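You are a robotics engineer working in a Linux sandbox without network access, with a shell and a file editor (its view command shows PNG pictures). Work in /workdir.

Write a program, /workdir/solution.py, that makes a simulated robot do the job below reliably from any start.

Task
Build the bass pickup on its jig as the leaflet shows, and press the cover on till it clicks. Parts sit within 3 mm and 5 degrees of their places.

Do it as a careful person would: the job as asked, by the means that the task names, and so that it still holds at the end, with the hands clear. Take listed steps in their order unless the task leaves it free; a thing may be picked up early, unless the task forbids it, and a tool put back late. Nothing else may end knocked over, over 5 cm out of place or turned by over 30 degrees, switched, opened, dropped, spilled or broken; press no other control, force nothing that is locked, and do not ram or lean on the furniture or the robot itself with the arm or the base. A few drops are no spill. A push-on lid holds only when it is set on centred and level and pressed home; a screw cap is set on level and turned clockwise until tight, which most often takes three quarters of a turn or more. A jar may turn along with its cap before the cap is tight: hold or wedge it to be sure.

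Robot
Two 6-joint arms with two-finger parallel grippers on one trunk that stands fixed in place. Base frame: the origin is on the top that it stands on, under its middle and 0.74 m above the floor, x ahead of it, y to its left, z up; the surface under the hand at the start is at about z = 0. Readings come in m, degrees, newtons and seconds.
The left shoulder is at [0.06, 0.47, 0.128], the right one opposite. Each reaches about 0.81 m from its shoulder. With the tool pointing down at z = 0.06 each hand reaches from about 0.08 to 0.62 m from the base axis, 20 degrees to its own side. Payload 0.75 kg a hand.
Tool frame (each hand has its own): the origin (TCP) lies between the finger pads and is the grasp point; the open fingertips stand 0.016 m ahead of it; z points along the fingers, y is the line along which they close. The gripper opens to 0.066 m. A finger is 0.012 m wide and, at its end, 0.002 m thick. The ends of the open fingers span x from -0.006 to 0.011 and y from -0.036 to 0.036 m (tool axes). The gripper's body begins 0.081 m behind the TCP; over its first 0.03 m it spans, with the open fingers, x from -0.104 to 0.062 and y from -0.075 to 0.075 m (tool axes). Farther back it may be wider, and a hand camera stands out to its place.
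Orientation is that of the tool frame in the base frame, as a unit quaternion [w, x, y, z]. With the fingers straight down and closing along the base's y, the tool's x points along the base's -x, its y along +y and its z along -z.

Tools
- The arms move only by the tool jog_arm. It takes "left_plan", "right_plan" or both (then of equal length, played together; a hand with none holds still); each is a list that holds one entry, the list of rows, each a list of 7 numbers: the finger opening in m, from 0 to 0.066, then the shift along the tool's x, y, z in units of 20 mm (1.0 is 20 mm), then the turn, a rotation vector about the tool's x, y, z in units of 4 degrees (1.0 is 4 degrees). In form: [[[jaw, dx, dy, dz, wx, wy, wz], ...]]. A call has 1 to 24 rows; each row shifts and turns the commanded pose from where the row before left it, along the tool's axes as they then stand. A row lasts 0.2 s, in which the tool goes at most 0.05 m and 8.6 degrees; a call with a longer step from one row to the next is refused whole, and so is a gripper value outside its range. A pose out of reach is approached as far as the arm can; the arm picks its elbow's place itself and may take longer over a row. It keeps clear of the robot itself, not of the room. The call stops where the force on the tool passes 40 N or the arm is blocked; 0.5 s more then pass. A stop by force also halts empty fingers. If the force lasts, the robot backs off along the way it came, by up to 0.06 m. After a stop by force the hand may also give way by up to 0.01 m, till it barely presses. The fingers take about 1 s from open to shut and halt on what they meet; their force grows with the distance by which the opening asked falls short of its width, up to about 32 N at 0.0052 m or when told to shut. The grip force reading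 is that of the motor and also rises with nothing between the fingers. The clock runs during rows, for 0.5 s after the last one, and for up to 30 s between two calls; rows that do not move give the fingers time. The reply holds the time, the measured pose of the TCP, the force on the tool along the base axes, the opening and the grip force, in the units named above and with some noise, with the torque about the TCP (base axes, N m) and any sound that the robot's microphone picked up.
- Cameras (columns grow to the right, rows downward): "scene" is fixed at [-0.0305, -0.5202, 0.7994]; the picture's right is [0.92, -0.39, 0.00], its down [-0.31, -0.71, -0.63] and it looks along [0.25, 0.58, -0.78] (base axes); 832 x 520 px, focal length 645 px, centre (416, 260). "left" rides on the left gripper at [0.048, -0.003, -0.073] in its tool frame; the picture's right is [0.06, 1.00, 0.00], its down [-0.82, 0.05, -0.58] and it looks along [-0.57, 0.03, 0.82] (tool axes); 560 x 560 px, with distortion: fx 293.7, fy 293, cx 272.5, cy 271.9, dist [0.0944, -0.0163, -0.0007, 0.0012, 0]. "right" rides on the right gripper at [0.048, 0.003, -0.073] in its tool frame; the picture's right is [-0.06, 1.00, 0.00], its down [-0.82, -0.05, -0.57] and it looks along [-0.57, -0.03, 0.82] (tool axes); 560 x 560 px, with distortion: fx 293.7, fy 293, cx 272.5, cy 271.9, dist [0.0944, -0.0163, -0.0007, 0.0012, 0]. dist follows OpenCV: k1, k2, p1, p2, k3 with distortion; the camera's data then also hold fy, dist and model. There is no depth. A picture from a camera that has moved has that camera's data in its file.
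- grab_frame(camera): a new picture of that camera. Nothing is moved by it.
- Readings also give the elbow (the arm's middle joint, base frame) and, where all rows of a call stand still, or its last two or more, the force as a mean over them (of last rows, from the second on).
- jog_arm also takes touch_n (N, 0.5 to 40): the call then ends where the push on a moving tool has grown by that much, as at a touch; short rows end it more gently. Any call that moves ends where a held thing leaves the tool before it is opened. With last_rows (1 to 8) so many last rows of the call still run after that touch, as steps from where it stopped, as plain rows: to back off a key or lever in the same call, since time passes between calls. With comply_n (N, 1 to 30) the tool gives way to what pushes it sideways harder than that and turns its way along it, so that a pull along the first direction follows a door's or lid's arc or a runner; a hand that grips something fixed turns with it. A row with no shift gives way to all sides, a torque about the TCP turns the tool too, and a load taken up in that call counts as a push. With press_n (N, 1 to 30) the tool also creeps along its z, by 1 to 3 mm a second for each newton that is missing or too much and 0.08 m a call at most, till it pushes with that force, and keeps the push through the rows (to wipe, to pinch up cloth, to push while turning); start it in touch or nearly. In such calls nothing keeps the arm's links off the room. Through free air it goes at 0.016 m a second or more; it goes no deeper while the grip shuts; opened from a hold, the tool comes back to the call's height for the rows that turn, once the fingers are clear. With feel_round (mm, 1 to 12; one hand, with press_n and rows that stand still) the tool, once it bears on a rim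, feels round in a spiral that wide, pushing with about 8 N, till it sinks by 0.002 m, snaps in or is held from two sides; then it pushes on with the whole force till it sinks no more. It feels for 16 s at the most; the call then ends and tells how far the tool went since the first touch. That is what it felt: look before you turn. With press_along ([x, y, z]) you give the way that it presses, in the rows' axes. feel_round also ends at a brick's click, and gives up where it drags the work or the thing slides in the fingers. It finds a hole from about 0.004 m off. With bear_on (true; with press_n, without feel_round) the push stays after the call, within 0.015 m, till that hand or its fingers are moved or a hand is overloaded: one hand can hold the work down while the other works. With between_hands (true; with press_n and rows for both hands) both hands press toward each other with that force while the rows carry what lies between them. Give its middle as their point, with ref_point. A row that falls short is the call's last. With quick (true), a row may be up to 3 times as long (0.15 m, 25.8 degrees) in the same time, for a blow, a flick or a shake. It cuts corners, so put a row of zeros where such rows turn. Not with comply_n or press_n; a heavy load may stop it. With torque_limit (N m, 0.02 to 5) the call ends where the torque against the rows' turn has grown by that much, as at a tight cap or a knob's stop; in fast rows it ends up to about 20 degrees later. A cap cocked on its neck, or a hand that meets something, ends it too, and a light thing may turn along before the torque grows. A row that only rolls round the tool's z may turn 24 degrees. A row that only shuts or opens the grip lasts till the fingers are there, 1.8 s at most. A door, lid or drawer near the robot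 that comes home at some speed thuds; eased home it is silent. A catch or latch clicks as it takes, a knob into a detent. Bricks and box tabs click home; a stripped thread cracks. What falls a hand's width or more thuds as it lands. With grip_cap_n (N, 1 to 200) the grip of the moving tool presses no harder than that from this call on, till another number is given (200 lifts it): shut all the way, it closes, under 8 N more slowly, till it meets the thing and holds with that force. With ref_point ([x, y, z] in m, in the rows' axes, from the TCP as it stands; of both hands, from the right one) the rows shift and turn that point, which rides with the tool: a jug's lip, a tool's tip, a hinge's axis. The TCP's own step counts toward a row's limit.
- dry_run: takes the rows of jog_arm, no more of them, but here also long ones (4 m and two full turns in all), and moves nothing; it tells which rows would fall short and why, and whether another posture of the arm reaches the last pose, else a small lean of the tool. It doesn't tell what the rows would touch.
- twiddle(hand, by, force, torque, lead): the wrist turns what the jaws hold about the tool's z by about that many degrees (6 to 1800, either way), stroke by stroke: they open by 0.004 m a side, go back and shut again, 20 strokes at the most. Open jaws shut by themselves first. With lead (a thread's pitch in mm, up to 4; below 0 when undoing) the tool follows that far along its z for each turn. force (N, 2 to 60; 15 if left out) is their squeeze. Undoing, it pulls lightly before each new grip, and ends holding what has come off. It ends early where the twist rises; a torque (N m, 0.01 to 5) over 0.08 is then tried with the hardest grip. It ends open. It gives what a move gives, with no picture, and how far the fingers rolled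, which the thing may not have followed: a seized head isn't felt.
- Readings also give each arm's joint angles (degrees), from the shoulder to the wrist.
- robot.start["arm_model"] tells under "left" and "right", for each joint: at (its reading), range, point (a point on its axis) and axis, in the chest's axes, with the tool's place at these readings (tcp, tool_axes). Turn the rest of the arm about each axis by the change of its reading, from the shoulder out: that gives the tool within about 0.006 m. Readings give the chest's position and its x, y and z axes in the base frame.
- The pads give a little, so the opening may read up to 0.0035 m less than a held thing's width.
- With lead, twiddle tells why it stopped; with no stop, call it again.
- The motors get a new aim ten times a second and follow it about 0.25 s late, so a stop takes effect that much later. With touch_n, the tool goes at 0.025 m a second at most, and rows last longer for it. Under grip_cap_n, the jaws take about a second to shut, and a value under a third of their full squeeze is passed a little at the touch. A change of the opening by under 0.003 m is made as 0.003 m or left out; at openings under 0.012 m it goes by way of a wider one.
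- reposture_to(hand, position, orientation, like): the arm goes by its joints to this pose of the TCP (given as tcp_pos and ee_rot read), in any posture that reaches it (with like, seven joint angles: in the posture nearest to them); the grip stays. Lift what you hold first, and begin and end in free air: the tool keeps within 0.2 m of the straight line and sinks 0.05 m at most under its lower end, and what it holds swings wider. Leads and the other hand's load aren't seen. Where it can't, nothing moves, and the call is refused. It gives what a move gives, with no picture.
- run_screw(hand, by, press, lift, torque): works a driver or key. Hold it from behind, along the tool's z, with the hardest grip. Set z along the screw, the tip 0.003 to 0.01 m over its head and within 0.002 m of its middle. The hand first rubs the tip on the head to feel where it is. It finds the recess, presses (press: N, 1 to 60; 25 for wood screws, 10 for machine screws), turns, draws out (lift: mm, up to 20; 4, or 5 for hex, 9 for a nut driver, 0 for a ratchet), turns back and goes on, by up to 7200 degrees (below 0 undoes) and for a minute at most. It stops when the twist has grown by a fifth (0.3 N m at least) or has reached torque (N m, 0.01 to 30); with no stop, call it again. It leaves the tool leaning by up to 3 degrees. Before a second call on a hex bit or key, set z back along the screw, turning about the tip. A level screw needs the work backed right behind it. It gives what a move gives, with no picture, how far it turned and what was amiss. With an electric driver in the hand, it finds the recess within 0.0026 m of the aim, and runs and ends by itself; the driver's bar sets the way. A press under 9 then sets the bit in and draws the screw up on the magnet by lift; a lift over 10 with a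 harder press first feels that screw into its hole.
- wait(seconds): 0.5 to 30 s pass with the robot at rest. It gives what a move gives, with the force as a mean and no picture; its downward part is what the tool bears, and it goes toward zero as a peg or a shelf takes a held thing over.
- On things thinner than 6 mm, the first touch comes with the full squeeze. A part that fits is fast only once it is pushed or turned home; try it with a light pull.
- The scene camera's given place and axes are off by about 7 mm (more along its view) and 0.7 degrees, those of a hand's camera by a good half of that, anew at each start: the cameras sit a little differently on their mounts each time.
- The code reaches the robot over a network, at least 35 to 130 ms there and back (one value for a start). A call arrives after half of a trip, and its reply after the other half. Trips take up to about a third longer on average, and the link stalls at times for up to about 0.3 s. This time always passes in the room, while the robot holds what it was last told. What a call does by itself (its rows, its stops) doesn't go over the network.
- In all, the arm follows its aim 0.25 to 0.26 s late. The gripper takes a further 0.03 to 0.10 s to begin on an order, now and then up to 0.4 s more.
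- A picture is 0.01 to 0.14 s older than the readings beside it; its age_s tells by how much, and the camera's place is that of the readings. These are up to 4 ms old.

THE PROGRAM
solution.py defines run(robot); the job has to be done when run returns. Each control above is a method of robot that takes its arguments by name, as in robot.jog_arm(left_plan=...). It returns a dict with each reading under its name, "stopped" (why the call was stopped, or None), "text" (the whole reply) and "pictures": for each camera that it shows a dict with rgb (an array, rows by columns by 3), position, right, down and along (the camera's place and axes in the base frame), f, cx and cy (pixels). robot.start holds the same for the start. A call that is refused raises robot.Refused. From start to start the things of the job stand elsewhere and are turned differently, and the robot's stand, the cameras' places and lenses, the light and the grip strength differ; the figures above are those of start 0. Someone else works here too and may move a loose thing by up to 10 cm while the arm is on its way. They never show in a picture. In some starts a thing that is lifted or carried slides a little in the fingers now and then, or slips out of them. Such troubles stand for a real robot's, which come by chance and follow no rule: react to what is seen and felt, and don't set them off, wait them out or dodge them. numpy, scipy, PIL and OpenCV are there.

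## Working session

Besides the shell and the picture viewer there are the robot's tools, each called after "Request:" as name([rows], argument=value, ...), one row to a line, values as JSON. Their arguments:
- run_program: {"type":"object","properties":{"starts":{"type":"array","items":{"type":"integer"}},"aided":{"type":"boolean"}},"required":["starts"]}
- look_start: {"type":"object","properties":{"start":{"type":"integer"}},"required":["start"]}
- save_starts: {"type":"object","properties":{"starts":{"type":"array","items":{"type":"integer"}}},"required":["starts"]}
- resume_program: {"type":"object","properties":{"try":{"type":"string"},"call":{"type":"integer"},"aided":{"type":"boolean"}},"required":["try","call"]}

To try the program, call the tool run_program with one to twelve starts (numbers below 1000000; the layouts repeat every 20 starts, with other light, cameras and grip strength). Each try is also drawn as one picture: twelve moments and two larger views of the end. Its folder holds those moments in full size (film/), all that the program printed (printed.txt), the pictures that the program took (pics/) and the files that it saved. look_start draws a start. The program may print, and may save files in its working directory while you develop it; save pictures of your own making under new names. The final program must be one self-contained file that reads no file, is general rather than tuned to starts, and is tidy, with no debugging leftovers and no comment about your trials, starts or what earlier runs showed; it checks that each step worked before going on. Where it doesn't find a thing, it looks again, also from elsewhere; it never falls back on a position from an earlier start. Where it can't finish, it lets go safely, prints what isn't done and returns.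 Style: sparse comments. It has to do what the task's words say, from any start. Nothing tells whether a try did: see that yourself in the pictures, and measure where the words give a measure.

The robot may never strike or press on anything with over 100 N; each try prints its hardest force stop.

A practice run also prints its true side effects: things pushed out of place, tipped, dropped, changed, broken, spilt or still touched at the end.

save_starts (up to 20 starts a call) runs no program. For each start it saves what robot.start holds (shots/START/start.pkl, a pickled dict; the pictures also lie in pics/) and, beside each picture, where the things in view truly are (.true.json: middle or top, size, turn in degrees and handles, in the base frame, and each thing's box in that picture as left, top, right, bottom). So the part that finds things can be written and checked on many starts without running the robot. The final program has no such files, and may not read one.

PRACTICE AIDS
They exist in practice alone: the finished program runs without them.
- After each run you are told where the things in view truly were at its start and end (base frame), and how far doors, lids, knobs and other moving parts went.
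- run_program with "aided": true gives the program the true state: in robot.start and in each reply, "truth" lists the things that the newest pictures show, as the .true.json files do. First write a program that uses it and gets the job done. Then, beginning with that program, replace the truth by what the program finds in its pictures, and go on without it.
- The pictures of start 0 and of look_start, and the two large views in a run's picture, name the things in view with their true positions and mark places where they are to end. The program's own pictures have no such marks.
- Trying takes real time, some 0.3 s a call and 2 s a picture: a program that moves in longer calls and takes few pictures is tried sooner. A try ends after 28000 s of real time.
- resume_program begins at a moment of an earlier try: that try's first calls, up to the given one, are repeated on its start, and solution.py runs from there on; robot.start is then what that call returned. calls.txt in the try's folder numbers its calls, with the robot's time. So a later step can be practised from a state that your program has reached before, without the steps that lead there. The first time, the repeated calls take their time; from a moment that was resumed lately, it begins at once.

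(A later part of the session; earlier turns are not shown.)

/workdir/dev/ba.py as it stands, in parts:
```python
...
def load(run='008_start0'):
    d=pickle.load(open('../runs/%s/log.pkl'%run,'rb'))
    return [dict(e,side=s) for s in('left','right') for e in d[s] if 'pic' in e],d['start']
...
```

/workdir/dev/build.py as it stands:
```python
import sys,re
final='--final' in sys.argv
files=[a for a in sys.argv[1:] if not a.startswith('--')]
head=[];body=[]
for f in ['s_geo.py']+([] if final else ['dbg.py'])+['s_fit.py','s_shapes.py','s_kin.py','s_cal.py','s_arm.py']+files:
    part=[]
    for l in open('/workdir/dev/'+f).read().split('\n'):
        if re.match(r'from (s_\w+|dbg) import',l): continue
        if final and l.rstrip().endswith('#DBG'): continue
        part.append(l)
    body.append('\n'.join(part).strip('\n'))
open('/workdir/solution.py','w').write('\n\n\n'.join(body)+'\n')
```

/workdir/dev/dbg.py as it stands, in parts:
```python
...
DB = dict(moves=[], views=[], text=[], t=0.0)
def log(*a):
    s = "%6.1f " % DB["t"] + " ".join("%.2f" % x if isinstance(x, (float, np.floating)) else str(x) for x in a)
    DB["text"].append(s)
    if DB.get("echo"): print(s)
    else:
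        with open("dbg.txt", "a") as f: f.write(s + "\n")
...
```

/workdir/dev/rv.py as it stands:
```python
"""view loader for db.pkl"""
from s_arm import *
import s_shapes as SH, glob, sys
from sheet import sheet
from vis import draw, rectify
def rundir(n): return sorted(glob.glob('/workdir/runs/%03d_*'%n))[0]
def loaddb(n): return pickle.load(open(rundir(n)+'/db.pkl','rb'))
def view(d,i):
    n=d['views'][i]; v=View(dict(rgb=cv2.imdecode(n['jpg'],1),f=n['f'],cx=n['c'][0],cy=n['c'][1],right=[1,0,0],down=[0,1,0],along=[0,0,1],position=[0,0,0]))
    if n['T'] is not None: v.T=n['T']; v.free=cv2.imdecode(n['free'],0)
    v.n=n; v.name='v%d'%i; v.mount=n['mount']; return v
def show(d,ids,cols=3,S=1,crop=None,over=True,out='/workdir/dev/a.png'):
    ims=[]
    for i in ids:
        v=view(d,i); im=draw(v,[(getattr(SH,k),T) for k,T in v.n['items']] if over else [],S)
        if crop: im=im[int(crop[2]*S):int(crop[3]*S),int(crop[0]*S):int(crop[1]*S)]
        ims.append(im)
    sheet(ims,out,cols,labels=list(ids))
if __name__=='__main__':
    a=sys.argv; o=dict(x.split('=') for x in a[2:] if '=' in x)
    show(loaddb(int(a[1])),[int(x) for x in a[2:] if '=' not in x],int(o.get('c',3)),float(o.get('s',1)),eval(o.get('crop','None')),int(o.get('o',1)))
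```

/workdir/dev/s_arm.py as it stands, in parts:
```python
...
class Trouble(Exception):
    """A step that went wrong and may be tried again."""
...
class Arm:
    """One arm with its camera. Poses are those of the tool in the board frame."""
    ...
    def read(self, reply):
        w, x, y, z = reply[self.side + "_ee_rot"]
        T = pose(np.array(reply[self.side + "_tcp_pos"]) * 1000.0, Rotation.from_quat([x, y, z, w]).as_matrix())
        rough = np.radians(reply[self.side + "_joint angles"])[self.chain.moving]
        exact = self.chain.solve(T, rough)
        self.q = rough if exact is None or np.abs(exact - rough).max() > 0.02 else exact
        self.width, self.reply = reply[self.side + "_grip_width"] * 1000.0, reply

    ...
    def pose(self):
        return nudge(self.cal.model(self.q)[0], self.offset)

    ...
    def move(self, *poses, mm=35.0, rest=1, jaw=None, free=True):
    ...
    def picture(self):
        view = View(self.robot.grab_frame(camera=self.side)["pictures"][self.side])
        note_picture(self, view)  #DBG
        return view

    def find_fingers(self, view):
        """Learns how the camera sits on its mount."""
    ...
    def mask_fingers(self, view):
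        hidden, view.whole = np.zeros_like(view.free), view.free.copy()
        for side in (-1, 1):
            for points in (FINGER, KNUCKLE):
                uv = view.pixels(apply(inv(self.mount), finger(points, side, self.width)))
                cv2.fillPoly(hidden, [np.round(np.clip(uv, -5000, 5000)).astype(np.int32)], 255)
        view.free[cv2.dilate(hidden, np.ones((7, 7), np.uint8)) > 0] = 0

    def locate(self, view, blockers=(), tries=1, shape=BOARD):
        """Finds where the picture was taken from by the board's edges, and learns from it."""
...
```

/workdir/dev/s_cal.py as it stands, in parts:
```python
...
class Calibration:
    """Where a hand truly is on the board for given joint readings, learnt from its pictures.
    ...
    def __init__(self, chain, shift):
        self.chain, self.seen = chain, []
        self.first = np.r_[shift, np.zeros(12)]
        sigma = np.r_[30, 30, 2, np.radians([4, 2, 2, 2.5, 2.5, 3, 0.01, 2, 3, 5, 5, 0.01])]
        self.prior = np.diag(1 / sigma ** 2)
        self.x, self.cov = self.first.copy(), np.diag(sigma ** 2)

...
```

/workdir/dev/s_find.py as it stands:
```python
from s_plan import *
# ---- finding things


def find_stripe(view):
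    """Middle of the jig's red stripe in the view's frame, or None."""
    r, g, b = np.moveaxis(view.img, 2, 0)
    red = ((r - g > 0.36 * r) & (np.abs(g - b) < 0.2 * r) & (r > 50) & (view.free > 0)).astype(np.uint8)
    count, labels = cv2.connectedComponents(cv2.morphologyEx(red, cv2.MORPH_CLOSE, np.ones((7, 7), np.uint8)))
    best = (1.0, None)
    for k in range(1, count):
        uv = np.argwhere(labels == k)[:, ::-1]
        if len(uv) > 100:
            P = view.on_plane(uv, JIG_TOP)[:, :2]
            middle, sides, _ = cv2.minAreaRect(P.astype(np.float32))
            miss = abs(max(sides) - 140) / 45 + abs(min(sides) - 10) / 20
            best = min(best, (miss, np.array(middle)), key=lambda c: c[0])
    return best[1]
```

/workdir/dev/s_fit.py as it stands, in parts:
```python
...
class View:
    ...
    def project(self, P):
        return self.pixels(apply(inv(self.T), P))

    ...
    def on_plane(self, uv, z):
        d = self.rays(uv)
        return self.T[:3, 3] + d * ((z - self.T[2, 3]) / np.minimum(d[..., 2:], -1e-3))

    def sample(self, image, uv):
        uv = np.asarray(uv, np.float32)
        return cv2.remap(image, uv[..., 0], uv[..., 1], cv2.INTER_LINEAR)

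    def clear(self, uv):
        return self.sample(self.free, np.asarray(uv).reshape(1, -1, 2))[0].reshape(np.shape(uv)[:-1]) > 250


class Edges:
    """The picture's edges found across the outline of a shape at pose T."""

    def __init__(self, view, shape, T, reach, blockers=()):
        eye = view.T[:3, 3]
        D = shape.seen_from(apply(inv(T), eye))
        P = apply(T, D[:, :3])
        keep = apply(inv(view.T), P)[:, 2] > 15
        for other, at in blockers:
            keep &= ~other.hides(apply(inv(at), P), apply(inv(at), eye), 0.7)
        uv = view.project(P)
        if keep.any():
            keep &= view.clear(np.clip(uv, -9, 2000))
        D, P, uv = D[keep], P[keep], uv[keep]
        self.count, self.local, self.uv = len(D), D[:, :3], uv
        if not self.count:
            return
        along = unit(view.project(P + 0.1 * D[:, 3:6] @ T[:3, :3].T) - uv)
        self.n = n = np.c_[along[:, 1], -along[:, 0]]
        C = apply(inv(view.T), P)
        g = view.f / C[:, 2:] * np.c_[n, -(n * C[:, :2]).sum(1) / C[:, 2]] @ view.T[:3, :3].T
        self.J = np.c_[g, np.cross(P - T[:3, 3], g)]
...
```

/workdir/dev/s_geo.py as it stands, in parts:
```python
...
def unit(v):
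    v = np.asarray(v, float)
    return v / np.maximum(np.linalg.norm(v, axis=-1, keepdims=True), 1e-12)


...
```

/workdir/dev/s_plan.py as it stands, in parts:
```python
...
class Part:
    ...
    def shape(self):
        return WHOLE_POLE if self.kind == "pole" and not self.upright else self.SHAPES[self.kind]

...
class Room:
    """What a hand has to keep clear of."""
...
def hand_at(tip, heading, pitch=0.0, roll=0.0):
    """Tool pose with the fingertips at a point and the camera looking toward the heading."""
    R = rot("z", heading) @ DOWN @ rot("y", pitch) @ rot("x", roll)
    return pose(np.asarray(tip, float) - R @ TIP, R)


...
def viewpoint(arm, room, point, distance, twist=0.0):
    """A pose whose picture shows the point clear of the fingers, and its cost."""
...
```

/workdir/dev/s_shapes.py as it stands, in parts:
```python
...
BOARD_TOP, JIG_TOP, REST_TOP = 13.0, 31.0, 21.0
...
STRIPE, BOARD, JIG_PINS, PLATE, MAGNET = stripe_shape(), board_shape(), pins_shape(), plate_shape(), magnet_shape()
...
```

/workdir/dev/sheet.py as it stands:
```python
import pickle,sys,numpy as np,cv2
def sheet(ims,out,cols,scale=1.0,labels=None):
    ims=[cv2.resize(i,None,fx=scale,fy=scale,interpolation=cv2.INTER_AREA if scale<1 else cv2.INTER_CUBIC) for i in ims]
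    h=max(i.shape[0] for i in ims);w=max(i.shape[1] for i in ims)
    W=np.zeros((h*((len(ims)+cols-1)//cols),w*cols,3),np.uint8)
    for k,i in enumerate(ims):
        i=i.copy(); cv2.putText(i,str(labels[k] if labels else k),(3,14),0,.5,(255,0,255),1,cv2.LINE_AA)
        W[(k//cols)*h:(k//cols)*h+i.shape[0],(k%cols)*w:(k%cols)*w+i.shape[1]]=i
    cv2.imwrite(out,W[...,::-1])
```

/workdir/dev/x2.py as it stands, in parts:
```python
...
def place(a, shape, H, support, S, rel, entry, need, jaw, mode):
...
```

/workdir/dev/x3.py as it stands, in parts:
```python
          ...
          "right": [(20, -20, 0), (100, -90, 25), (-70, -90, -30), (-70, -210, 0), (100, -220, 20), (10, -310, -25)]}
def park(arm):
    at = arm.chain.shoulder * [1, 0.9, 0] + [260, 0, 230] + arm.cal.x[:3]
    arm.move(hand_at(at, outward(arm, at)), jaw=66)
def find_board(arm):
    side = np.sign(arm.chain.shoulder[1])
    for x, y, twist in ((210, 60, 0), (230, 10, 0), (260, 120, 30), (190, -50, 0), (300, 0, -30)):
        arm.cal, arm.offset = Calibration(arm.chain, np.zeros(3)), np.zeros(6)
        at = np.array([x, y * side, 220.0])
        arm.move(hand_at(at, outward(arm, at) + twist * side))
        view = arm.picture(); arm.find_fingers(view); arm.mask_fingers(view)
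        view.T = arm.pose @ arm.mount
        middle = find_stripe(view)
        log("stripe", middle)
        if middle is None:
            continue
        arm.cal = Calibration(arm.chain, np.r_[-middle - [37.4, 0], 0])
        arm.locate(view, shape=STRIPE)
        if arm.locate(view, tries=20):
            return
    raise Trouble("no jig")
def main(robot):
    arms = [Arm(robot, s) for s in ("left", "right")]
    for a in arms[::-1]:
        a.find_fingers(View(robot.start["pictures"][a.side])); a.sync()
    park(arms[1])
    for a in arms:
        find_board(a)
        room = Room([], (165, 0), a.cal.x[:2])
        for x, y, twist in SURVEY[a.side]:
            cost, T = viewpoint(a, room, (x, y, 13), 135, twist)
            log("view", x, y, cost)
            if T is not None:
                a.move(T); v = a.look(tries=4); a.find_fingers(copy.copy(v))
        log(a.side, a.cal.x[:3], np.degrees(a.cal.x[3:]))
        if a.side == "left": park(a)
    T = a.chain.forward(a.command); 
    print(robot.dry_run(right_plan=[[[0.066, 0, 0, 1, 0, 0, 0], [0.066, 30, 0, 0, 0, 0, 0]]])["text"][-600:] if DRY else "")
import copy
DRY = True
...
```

```bash
cd /workdir/dev; python - <<'EOF'
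s=open('s_fit.py').read()
a=s.index('    def sample'); b=s.index('class Edges')
s=s[:a]+'''    def sample(self, image, uv):
        uv = np.asarray(uv, np.float32)
        return cv2.remap(image, uv[..., 0], uv[..., 1], cv2.INTER_LINEAR)

    def clear(self, uv):
        u, v = np.moveaxis(np.clip(np.nan_to_num(uv) + 0.5, 0, np.array(self.free.shape[::-1]) - 1).astype(int), -1, 0)
        return self.free[v, u] > 0


'''+s[b:]
s=s.replace('''        if keep.any():
            keep &= view.clear(np.clip(uv, -9, 2000))
''','''        keep &= view.clear(uv)
''')
open('s_fit.py','w').write(s)
EOF
python build.py s_plan.py s_find.py x3.py; cat ../runs/012*/dbg.txt
```

```text
   0.0 right fingers 0.99 [ 2.87  3.28 -2.64  0.27  0.19  0.19]
   0.9 left fingers 0.99 [-0.46 -0.92  3.2  -0.21  0.28 -0.23]
   7.7 left fingers 0.94 [-0.06 -0.24  0.04 -0.07  0.06 -0.1 ]
   7.7 stripe [ 350.91 -207.81]
   7.7   look left v0 0.95 100 [-13.03  59.94  22.    -1.99  -2.23  -3.21]
   7.7   look left v0 0.25 1000 [-0.  0.  0.  0.  0.  0.]
  10.1 left fingers 0.95 [-0.06 -0.18 -0.09 -0.09  0.06 -0.07]
  10.1 stripe [ 349.54 -204.5 ]
  10.1   look left v1 0.95 100 [-23.28  62.1   33.26  -1.93  -3.21  -3.14]
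```

Request:
run_program(starts=[9])

```text
start 9: the program crashed; ended at 13 s after 9 calls; force stops 0; side effects: none; picture: runs/013_start9/film.png
truly, at the start (base frame, m): pickup baseplate middle [0.106, 0.16, 0.027], turned -90.0 degrees; bar magnet middle [0.181, 0.16, 0.023], turned -90.0 degrees; pickup coil middle [0.211, 0.071, 0.019], turned 170.0 degrees; pickup coil middle [0.282, -0.048, 0.019], turned 108.0 degrees; pole piece middle [0.005, -0.195, 0.01], turned -76.0 degrees; pole piece middle [0.119, -0.151, 0.023], turned -56.0 degrees; pole piece middle [0.051, -0.175, 0.005], turned -90.0 degrees; pole piece middle [0.183, -0.255, 0.023], turned 97.0 degrees; pole piece middle [0.015, -0.237, 0.01], turned 41.0 degrees; pole piece middle [0.083, -0.176, 0.023], turned -158.0 degrees; pole piece middle [0.045, -0.244, 0.01], turned -93.0 degrees; pole piece middle [0.142, -0.324, 0.023], turned 2.0 degrees; pickup cover middle [0.232, -0.339, 0.02], turned 54.0 degrees; flannel middle [0.265, 0.383, 0.02], its own corners [[0.26, 0.486, 0.001], [0.199, 0.376, 0.002], [0.27, 0.259, 0.014], [0.335, 0.48, 0.001]], 30% lying open; glue bottle middle [0.536, 0.685, 0.088], turned -70.0 degrees; bass pickup leaflet middle [0.427, -0.056, 0.133], turned -90.0 degrees
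truly, at the end (base frame, m): pickup baseplate middle [0.106, 0.16, 0.027], turned -90.0 degrees; bar magnet middle [0.181, 0.16, 0.023], turned -90.0 degrees; pickup coil middle [0.211, 0.071, 0.019], turned 170.0 degrees; pickup coil middle [0.282, -0.048, 0.019], turned 108.0 degrees; pole piece middle [0.005, -0.195, 0.01], turned -76.0 degrees; pole piece middle [0.119, -0.151, 0.023], turned -56.0 degrees; pole piece middle [0.051, -0.175, 0.005], turned -90.0 degrees; pole piece middle [0.183, -0.255, 0.023], turned 97.0 degrees; pole piece middle [0.015, -0.237, 0.01], turned 41.0 degrees; pole piece middle [0.083, -0.176, 0.023], turned -158.0 degrees; pole piece middle [0.045, -0.244, 0.01], turned -93.0 degrees; pole piece middle [0.142, -0.324, 0.023], turned 2.0 degrees; pickup cover middle [0.232, -0.339, 0.02], turned 54.0 degrees; bass pickup leaflet middle [0.427, -0.056, 0.133], turned -90.0 degrees; pickup jig middle [0.151, -0.045, 0.026], turned -90.0 degrees; pickup work board middle [0.176, -0.045, 0.011], turned -90.0 degrees
Traceback (most recent call last):
  File "solution.py", line 929, in run
    try: main(robot)
         ~~~~^^^^^^^
  File "solution.py", line 915, in main
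    find_board(a)
    ~~~~~~~~~~^^^
  File "solution.py", line 897, in find_board
    arm.move(hand_at(at, outward(arm, at) + twist * side))
    ~~~~~~~~^^^^^^^^^^^^^^^^^^^^^^^^^^^^^^^^^^^^^^^^^^^^^^
  File "solution.py", line 647, in move
    raise Trouble("a pose is out of reach")
<run_path>.Trouble: a pose is out of reach
```

```bash
cd /workdir/dev; python rv.py 13 0 1 c=2 s=1 o=0
```

```text
(no output)
```

View /workdir/dev/a.png

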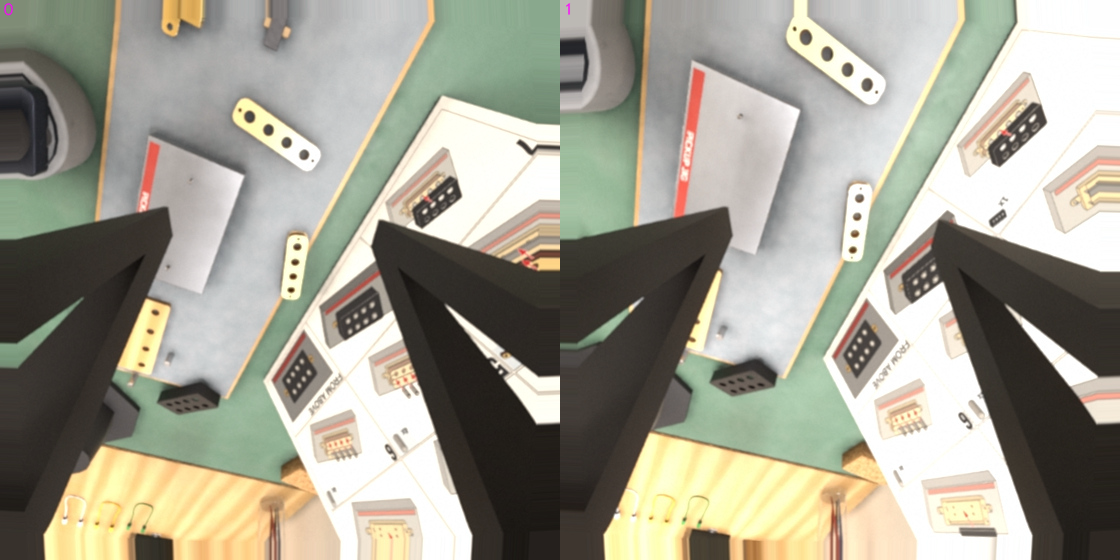

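```bash
cd /workdir/dev; cat > s_find.py <<'EOF'
from s_plan import *
# ---- finding things


def stripe_places(view):
    """Places where the middle of the jig's red stripe may be, the likeliest first."""
    r, g, b = np.moveaxis(view.img, 2, 0)
    red = ((r - g > 0.3 * r) & (np.abs(g - b) < 0.2 * r) & (r > 50) & (view.free > 0)).astype(np.uint8)
    count, labels = cv2.connectedComponents(cv2.morphologyEx(red, cv2.MORPH_CLOSE, np.ones((7, 7), np.uint8)))
    places = []
    for k in range(1, count):
        uv = np.argwhere(labels == k)[:, ::-1]
        P = view.on_plane(uv, JIG_TOP)[:, :2].astype(np.float32)
        middle, sides, _ = cv2.minAreaRect(P)
        if len(uv) > 80 and min(sides) < 25 and 35 < np.ptp(P[:, 1]) < 200:
            hidden = max(140 - max(sides), 0) / 2
            places += [(-len(uv), middle[0], middle[1] + d) for d in ((-hidden, hidden) if hidden > 8 else (0,))]
    return [np.array(place[1:]) for place in sorted(places)[:5]]
EOF
python - <<'EOF'
s=open('x3.py').read()
a=s.index('def find_board'); b=s.index('def main')
s=s[:a]+'''def find_board(arm):
    side = np.sign(arm.chain.shoulder[1])
    for x, y, heading in ((205, 10, 90), (200, 70, 90), (260, 40, 110), (200, -40, 80), (260, 140, 50)):
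        arm.cal, arm.offset = Calibration(arm.chain, np.zeros(3)), np.zeros(6)
        arm.move(hand_at((x, y * side, 200), -heading * side))
        view = arm.picture(); arm.find_fingers(view); arm.mask_fingers(view)
        view.T = arm.pose @ arm.mount
        for middle in stripe_places(view):
            log("stripe", middle)
            arm.cal = Calibration(arm.chain, np.r_[-middle - [37.4, 0], 0])
            if arm.locate(view, shape=STRIPE) and arm.locate(view, tries=16):
                return
    raise Trouble("no jig")
'''+s[b:]
open('x3.py','w').write(s)
EOF
cat > t1.py <<'EOF'
from rv import *
from s_find import *
import time
class R: pass
def fake(s,side):
    r=R(); r.start=pickle.load(open('/workdir/shots/%d/start.pkl'%s,'rb')); return Arm(r,side)
if __name__=='__main__':
  DB['echo']=True
  d=loaddb(13); arm=fake(9,'left')
  for i in (0,1):
    v=view(d,i); v.note={}; v.free=cv2.erode(np.full_like(v.free,255),np.ones((61,61),np.uint8),borderValue=0); arm.q=v.n['q']; arm.mount=v.mount; arm.cal=Calibration(arm.chain,np.zeros(3)); arm.offset*=0; arm.mask_fingers(v); v.T=arm.pose@arm.mount
    for m in stripe_places(v):
        t=time.time(); print(m); arm.cal = Calibration(arm.chain, np.r_[-m - [37.4, 0], 0])
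        if arm.locate(v, shape=STRIPE) and arm.locate(v, tries=16): print('ok',arm.cal.x[:3],time.time()-t); break
EOF
python t1.py; python build.py s_plan.py s_find.py x3.py
```

```text
[119.67 -61.8 ]
   0.0   look left v0 0.88 47 [ 1.5   2.05  4.29 -0.18  0.11 -0.15]
   0.0   look left v0 0.74 597 [  8.18 -11.4   -3.6    2.56   2.23  -0.86]
ok [-140.9    45.63    0.29] 0.7389516830444336
[119.36 -57.89]
   0.0   look left v1 0.90 89 [ 2.78  2.28  2.94  0.52  0.33 -0.66]
   0.0   look left v1 0.75 572 [ 8.01 -9.62 -3.43  2.27  2.13 -0.85]
ok [-140.52   45.73    0.24] 0.7096304893493652
```

Request:
run_program(starts=[9])

```text
start 9: the program ran to its end; ended at 43 s after 31 calls; force stops 0; side effects: none; picture: runs/014_start9/film.png
truly, at the start (base frame, m): pickup baseplate middle [0.106, 0.16, 0.027], turned -90.0 degrees; bar magnet middle [0.181, 0.16, 0.023], turned -90.0 degrees; pickup coil middle [0.211, 0.071, 0.019], turned 170.0 degrees; pickup coil middle [0.282, -0.048, 0.019], turned 108.0 degrees; pole piece middle [0.005, -0.195, 0.01], turned -76.0 degrees; pole piece middle [0.119, -0.151, 0.023], turned -56.0 degrees; pole piece middle [0.051, -0.175, 0.005], turned -90.0 degrees; pole piece middle [0.183, -0.255, 0.023], turned 97.0 degrees; pole piece middle [0.015, -0.237, 0.01], turned 41.0 degrees; pole piece middle [0.083, -0.176, 0.023], turned -158.0 degrees; pole piece middle [0.045, -0.244, 0.01], turned -93.0 degrees; pole piece middle [0.142, -0.324, 0.023], turned 2.0 degrees; pickup cover middle [0.232, -0.339, 0.02], turned 54.0 degrees; flannel middle [0.265, 0.383, 0.02], its own corners [[0.26, 0.486, 0.001], [0.199, 0.376, 0.002], [0.27, 0.259, 0.014], [0.335, 0.48, 0.001]], 30% lying open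; glue bottle middle [0.536, 0.685, 0.088], turned -70.0 degrees; bass pickup leaflet middle [0.427, -0.056, 0.133], turned -90.0 degrees
truly, at the end (base frame, m): pickup baseplate middle [0.106, 0.16, 0.027], turned -90.0 degrees; bar magnet middle [0.181, 0.16, 0.023], turned -90.0 degrees; pickup coil middle [0.211, 0.071, 0.019], turned 170.0 degrees; pickup coil middle [0.282, -0.048, 0.019], turned 108.0 degrees; pole piece middle [0.005, -0.195, 0.01], turned -76.0 degrees; pole piece middle [0.119, -0.151, 0.023], turned -56.0 degrees; pole piece middle [0.051, -0.175, 0.005], turned -90.0 degrees; pole piece middle [0.183, -0.255, 0.023], turned 97.0 degrees; pole piece middle [0.015, -0.237, 0.01], turned 41.0 degrees; pole piece middle [0.083, -0.176, 0.023], turned -158.0 degrees; pole piece middle [0.045, -0.244, 0.01], turned -93.0 degrees; pole piece middle [0.142, -0.324, 0.023], turned 2.0 degrees; pickup cover middle [0.232, -0.339, 0.02], turned 54.0 degrees; flannel middle [0.265, 0.383, 0.02], its own corners [[0.26, 0.486, 0.001], [0.199, 0.376, 0.002], [0.27, 0.259, 0.014], [0.335, 0.48, 0.001]], 30% lying open; pickup jig middle [0.151, -0.045, 0.026], turned -90.0 degrees; pickup work board middle [0.176, -0.045, 0.011], turned -90.0 degrees
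right hand would fall short: row 2 (row 2: the arm would meet the robot's body; short by 0.506 m and 0.0 degrees; no clear posture reaches the last pose from here)
```

```bash
cd /workdir/dev; cat ../runs/014*/dbg.txt; python rv.py 14 0 1 2 3 4 5 6 7 8 9 10 11 12 c=5 s=0.7 o=0
```

```text
   0.0 right fingers 0.99 [ 2.87  3.28 -2.64  0.27  0.19  0.19]
   0.8 left fingers 0.99 [-0.46 -0.92  3.2  -0.21  0.28 -0.23]
   8.3 left fingers 0.90 [-0.07 -0.2  -0.25 -0.01  0.11 -0.1 ]
   8.3 stripe [117.76 -62.74]
   8.3   look left v0 0.91 86 [ 6.02 -5.9  -0.33  1.34  1.66 -0.71]
   8.3   look left v0 0.73 797 [ 5.25 -5.44  0.62  1.49  1.34 -0.52]
   8.3 view 20 20 0.80
  10.5   look left v1 0.73 676 [ 0.82  0.46 -0.73 -0.08 -0.03 -0.  ]
  10.5 left fingers 0.87 [ 0.04 -0.06  0.28 -0.1  -0.08 -0.01]
  10.5 view -70 70 2.00
  12.3   look left v2 0.77 662 [ 0.64  0.9  -0.7   0.08  0.09  0.13]
  12.3 left fingers 0.96 [ 0.03  0.05  0.09  0.05 -0.05  0.  ]
  12.3 view 100 90 0.00
  14.6   look left v3 0.69 624 [-0.13 -0.38  0.93  0.12 -0.11 -0.05]
  14.6 left fingers 0.95 [-0.02 -0.07 -0.05 -0.03  0.03 -0.03]
  14.6 view -60 210 1.44
  17.8   look left v4 0.69 894 [ 0.57  0.65 -0.58  0.13  0.08 -0.01]
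  17.8 left fingers 0.93 [-0.02  0.03 -0.13  0.    0.04  0.03]
  17.8 view 90 240 0.00
  19.7   look left v5 0.71 589 [ 0.27 -0.35  0.55 -0.01 -0.   -0.01]
  19.7 left fingers 0.96 [-0.04  0.13  0.12  0.04 -0.02  0.07]
  19.7 left [-142.14   46.6     1.59] [-0.32  0.11 -0.04  1.44  2.38 -1.05  0.    0.09  0.54  0.25  2.39  0.  ]
  28.5 right fingers 0.94 [-0.08  0.13 -0.12  0.04  0.07  0.05]
  28.5 stripe [ 78.94 -37.35]
  28.5   look right v6 0.97 68 [-11.99  14.77 -24.12  -2.06  -0.35  -0.3 ]
  28.5   look right v6 0.87 443 [-19.01  -1.09  21.14  -0.36  -7.25  -0.01]
  28.5 view 20 -20 0.00
  31.4   look right v7 0.86 492 [-3.28  0.02  0.04 -0.05 -1.54  0.65]
  31.4 right fingers 0.90 [ 0.    0.13  0.06  0.05 -0.02  0.04]
  31.4 view 100 -90 0.00
  33.4   look right v8 0.79 479 [ 0.81 -0.94  1.1  -0.01 -0.32  0.08]
  33.4 right fingers 0.96 [ 0.02  0.06 -0.03  0.03 -0.    0.02]
  33.4 view -70 -90 1.44
  35.8   look right v9 0.88 612 [-0.56  1.11 -0.95  0.19  0.04 -0.07]
  35.8 right fingers 0.88 [ 0.04 -0.09  0.02 -0.05 -0.03 -0.03]
  35.8 view -70 -210 0.80
  38.1   look right v10 0.81 930 [-1.05  0.73  0.49 -0.16 -0.17  0.  ]
  38.1 right fingers 0.94 [-0.05  0.02  0.01  0.01  0.03  0.01]
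  38.1 view 100 -220 0.00
  40.4   look right v11 0.79 413 [ 1.69  0.07  1.16  0.11 -0.29  0.09]
  40.4 right fingers 0.99 [-0.02  0.06  0.01  0.03  0.02  0.02]
  40.4 view 10 -310 0.00
  42.9   look right v12 0.81 336 [ 1.15  0.35  0.99  0.26 -0.36  0.1 ]
  42.9 right fingers 0.99 [ 0.03 -0.08 -0.01 -0.02 -0.01 -0.04]
  42.9 right [-152.17   51.3     0.86] [ 2.63  0.24  0.55 -8.01 -0.27  1.68  0.    0.41 -1.13  3.9   1.96 -0.  ]
```

View /workdir/dev/a.png

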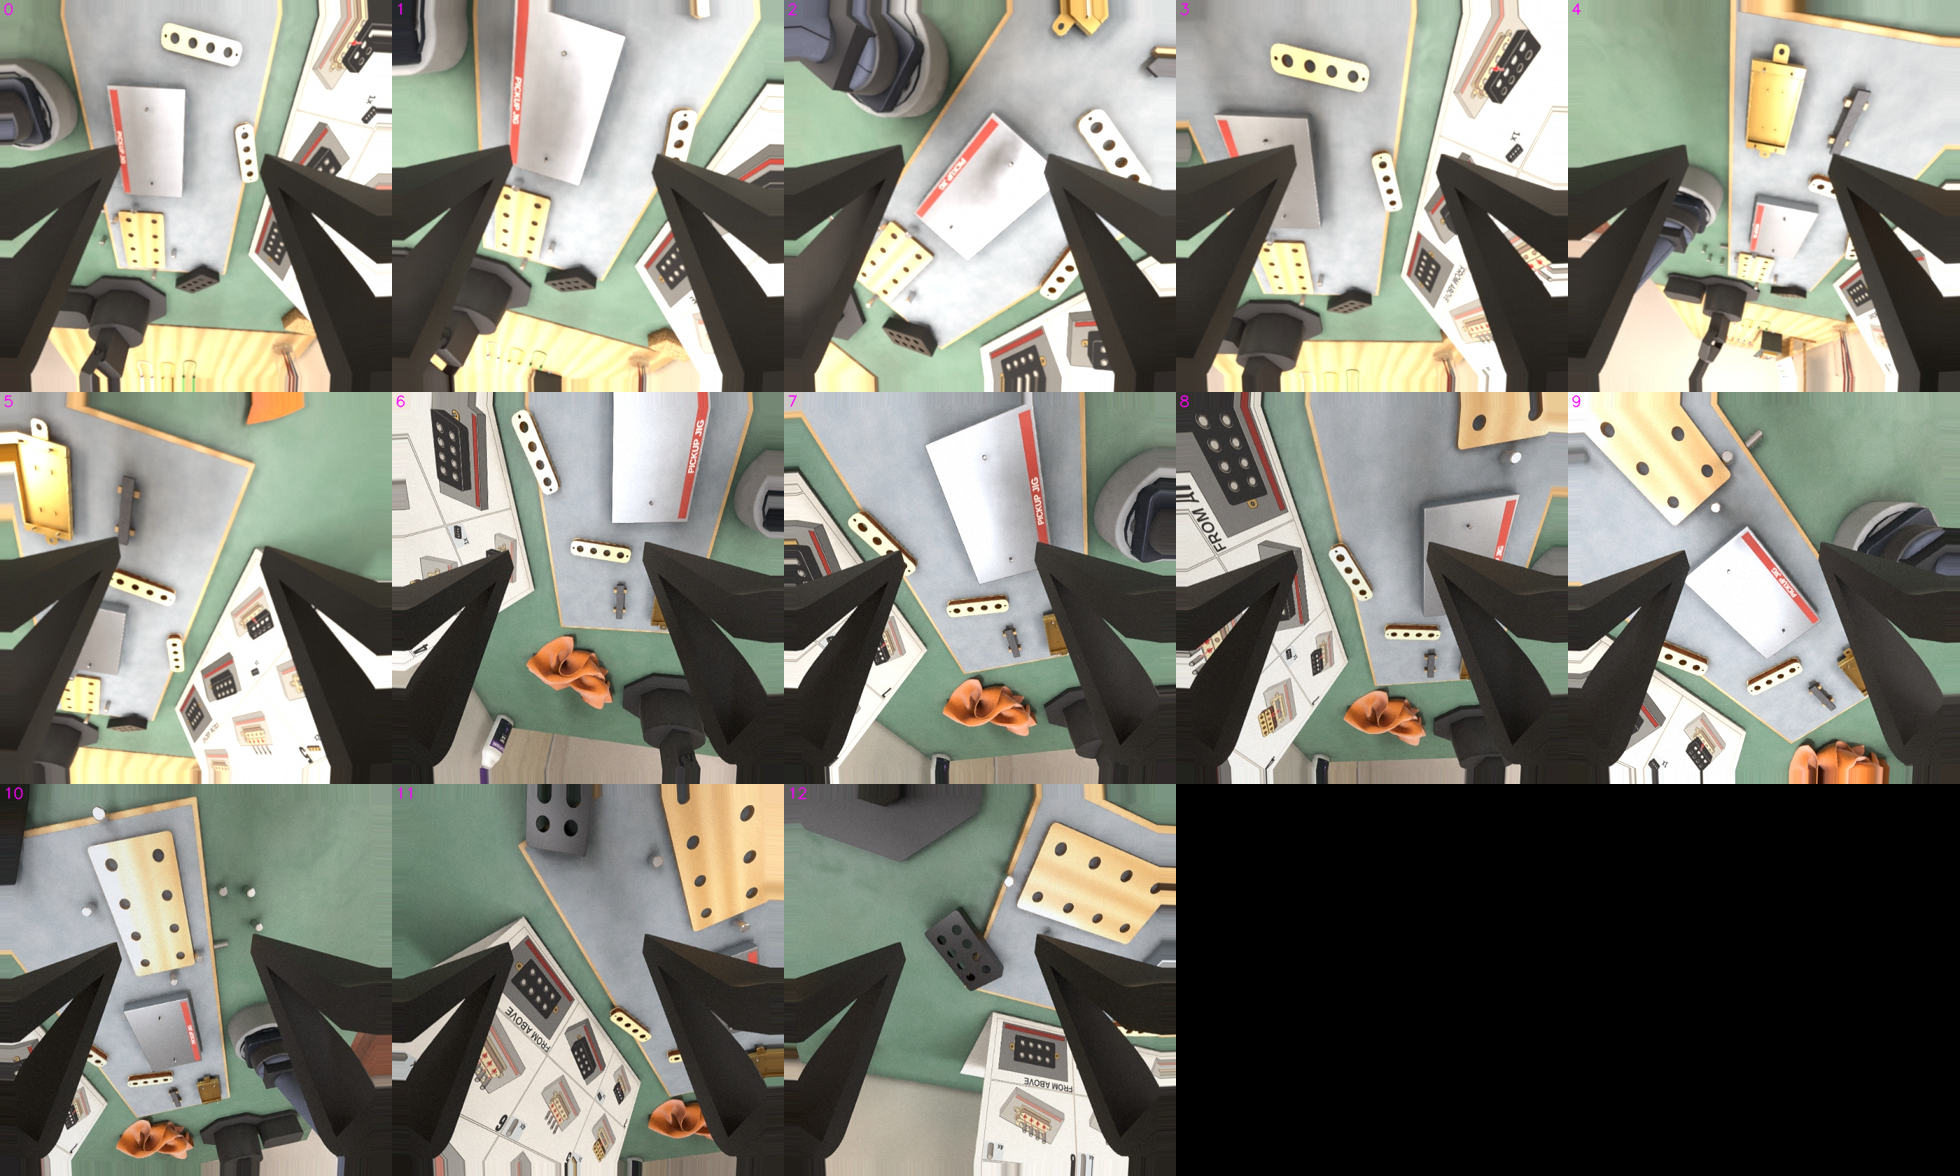

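```bash
cd /workdir/dev; sed -i 's/np.radians(\[4, 2, 2, 2.5, 2.5, 3, 0.01, 2, 3, 5, 5, 0.01\])/np.radians([3, 2, 2, 4, 3.5, 3, 0.01, 2, 3, 5, 5, 0.01])/' s_cal.py
cat > t2.py <<'EOF'
from t1 import *
def cover(S,jig,dist):
    X,Y=np.meshgrid(np.arange(240,-201,-30),np.arange(330,-391,-20),indexing='ij'); P=np.dstack([X,Y,0*X+20]); n=0*X
    d=loaddb(14); v=view(d,3)
    for side in S:
        a=fake(0,side); a.cal=Calibration(a.chain,np.r_[-np.array(jig),0]); room=Room([],(165,0),a.cal.x[:2])
        for x,y,tw in S[side]:
            c,T=viewpoint(a,room,(x,y,13),dist,tw)
            if T is None: print('none',side,x,y); continue
            v.T=T@a.mount; r=unit(P-v.T[:3,3]); n+=v.clear(v.project(P))&(r[...,2]<-np.cos(np.radians(42)))
    for x,row in zip(X[:,0],n): print('%4d '%x+''.join(str(k) if k else '.' for k in row))
S = {"left": [(20, 20, 0), (-60, 80, 25), (100, 110, -15), (-50, 230, 0), (90, 260, -15)],
     "right": [(20, -20, 0), (100, -110, 15), (-70, -110, -25), (-70, -220, 0), (100, -240, 15), (-60, -320, 0), (70, -340, -15)]}
for jig in ((251,5),(151,-45),(251,-95)): cover(S,jig,150); print()
EOF
python t2.py
```

```text
 240 11...1221111..11..11...12222...1111..
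 210 111.12222211.11122111.122222212222221
 180 1111112222222223222222222222222222221
 150 1111112222332334224333322221122222211
 120 2222111222343344444434332331122222111
  90 2222211344343455444444333333244431112
  60 1222213333443444465544444434544431122
  30 1122233334545444455546553455553333222
   0 1112233334554446655555553455543332111
 -30 .111122333343555665543433444322221111
 -60 ..11112222224444555443222223222211111
 -90 ...111111122222334333332221222211111.
-120 ....1111111222334433322232222211111..
-150 .....1111111112222222221122222111....
-180 ......1111111.122222311112222111.....

 240 11111..111111.....1...11222...11111..
 210 11111..222111..23222..122222112222211
 180 1111111222211223333222222221222222221
 150 1111122322232333334234322221122222211
 120 1112222122343344444434422332122223211
  90 1122222123343346665544424443432222221
  60 .222222133553366666544324335443312222
  30 .122222323445554456445454345544322222
   0 ..22222333444554455455553455543321111
 -30 ..12222233445555555554543444222211111
 -60 ..11222223334455555433323442222111111
 -90 ..1111111122323334433222232222211111.
-120 ...11111111222333432122221112221111..
-150 ...111111...12244311111111122221111..
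-180 ...1111111...112111111111111221111...

 240 1111...21111......111...122211...111.
 210 1111..22221111..111111.22222211122221
 180 1111112222211112111122322232211222222
 150 1111111222232334311223332333222222222
 120 1222221222343344333222234332222222221
  90 2222221234343345433333332433223444221
  60 1222222344563444455454433345444433221
  30 1122223333445445555555442345553333321
   0 .112223333334446555574433334332222322
 -30 .111222333434546555553233322332222111
 -60 ..11122233244433344542233333322221111
 -90 ...1111111333324442221133332222211111
-120 ...1111111.223344333122232222211111..
-150 ....1111111..12222223221122221.......
-180 .....1111111..2222223111111..........
```

```bash
cd /workdir/dev; python - <<'EOF'
s=open('x3.py').read()
a=s.index('SURVEY'); b=s.index('def park')
s=s[:a]+'''SURVEY = {"left": [(20, 20, 0), (-60, 80, 25), (100, 110, -15), (-50, 230, 0), (90, 260, -15)],
     "right": [(20, -20, 0), (100, -110, 15), (-70, -110, -25), (-70, -220, 0), (100, -240, 15), (-60, -320, 0), (70, -340, -15)]}
'''+s[b:]
s=s.replace("135, twist","150, twist")
a=s.index('    T = a.chain.forward'); b=s.index('import copy')
s=s[:a]+s[b:]
open('x3.py','w').write(s)
EOF
python build.py s_plan.py s_find.py x3.py
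```

```text
(no output)
```

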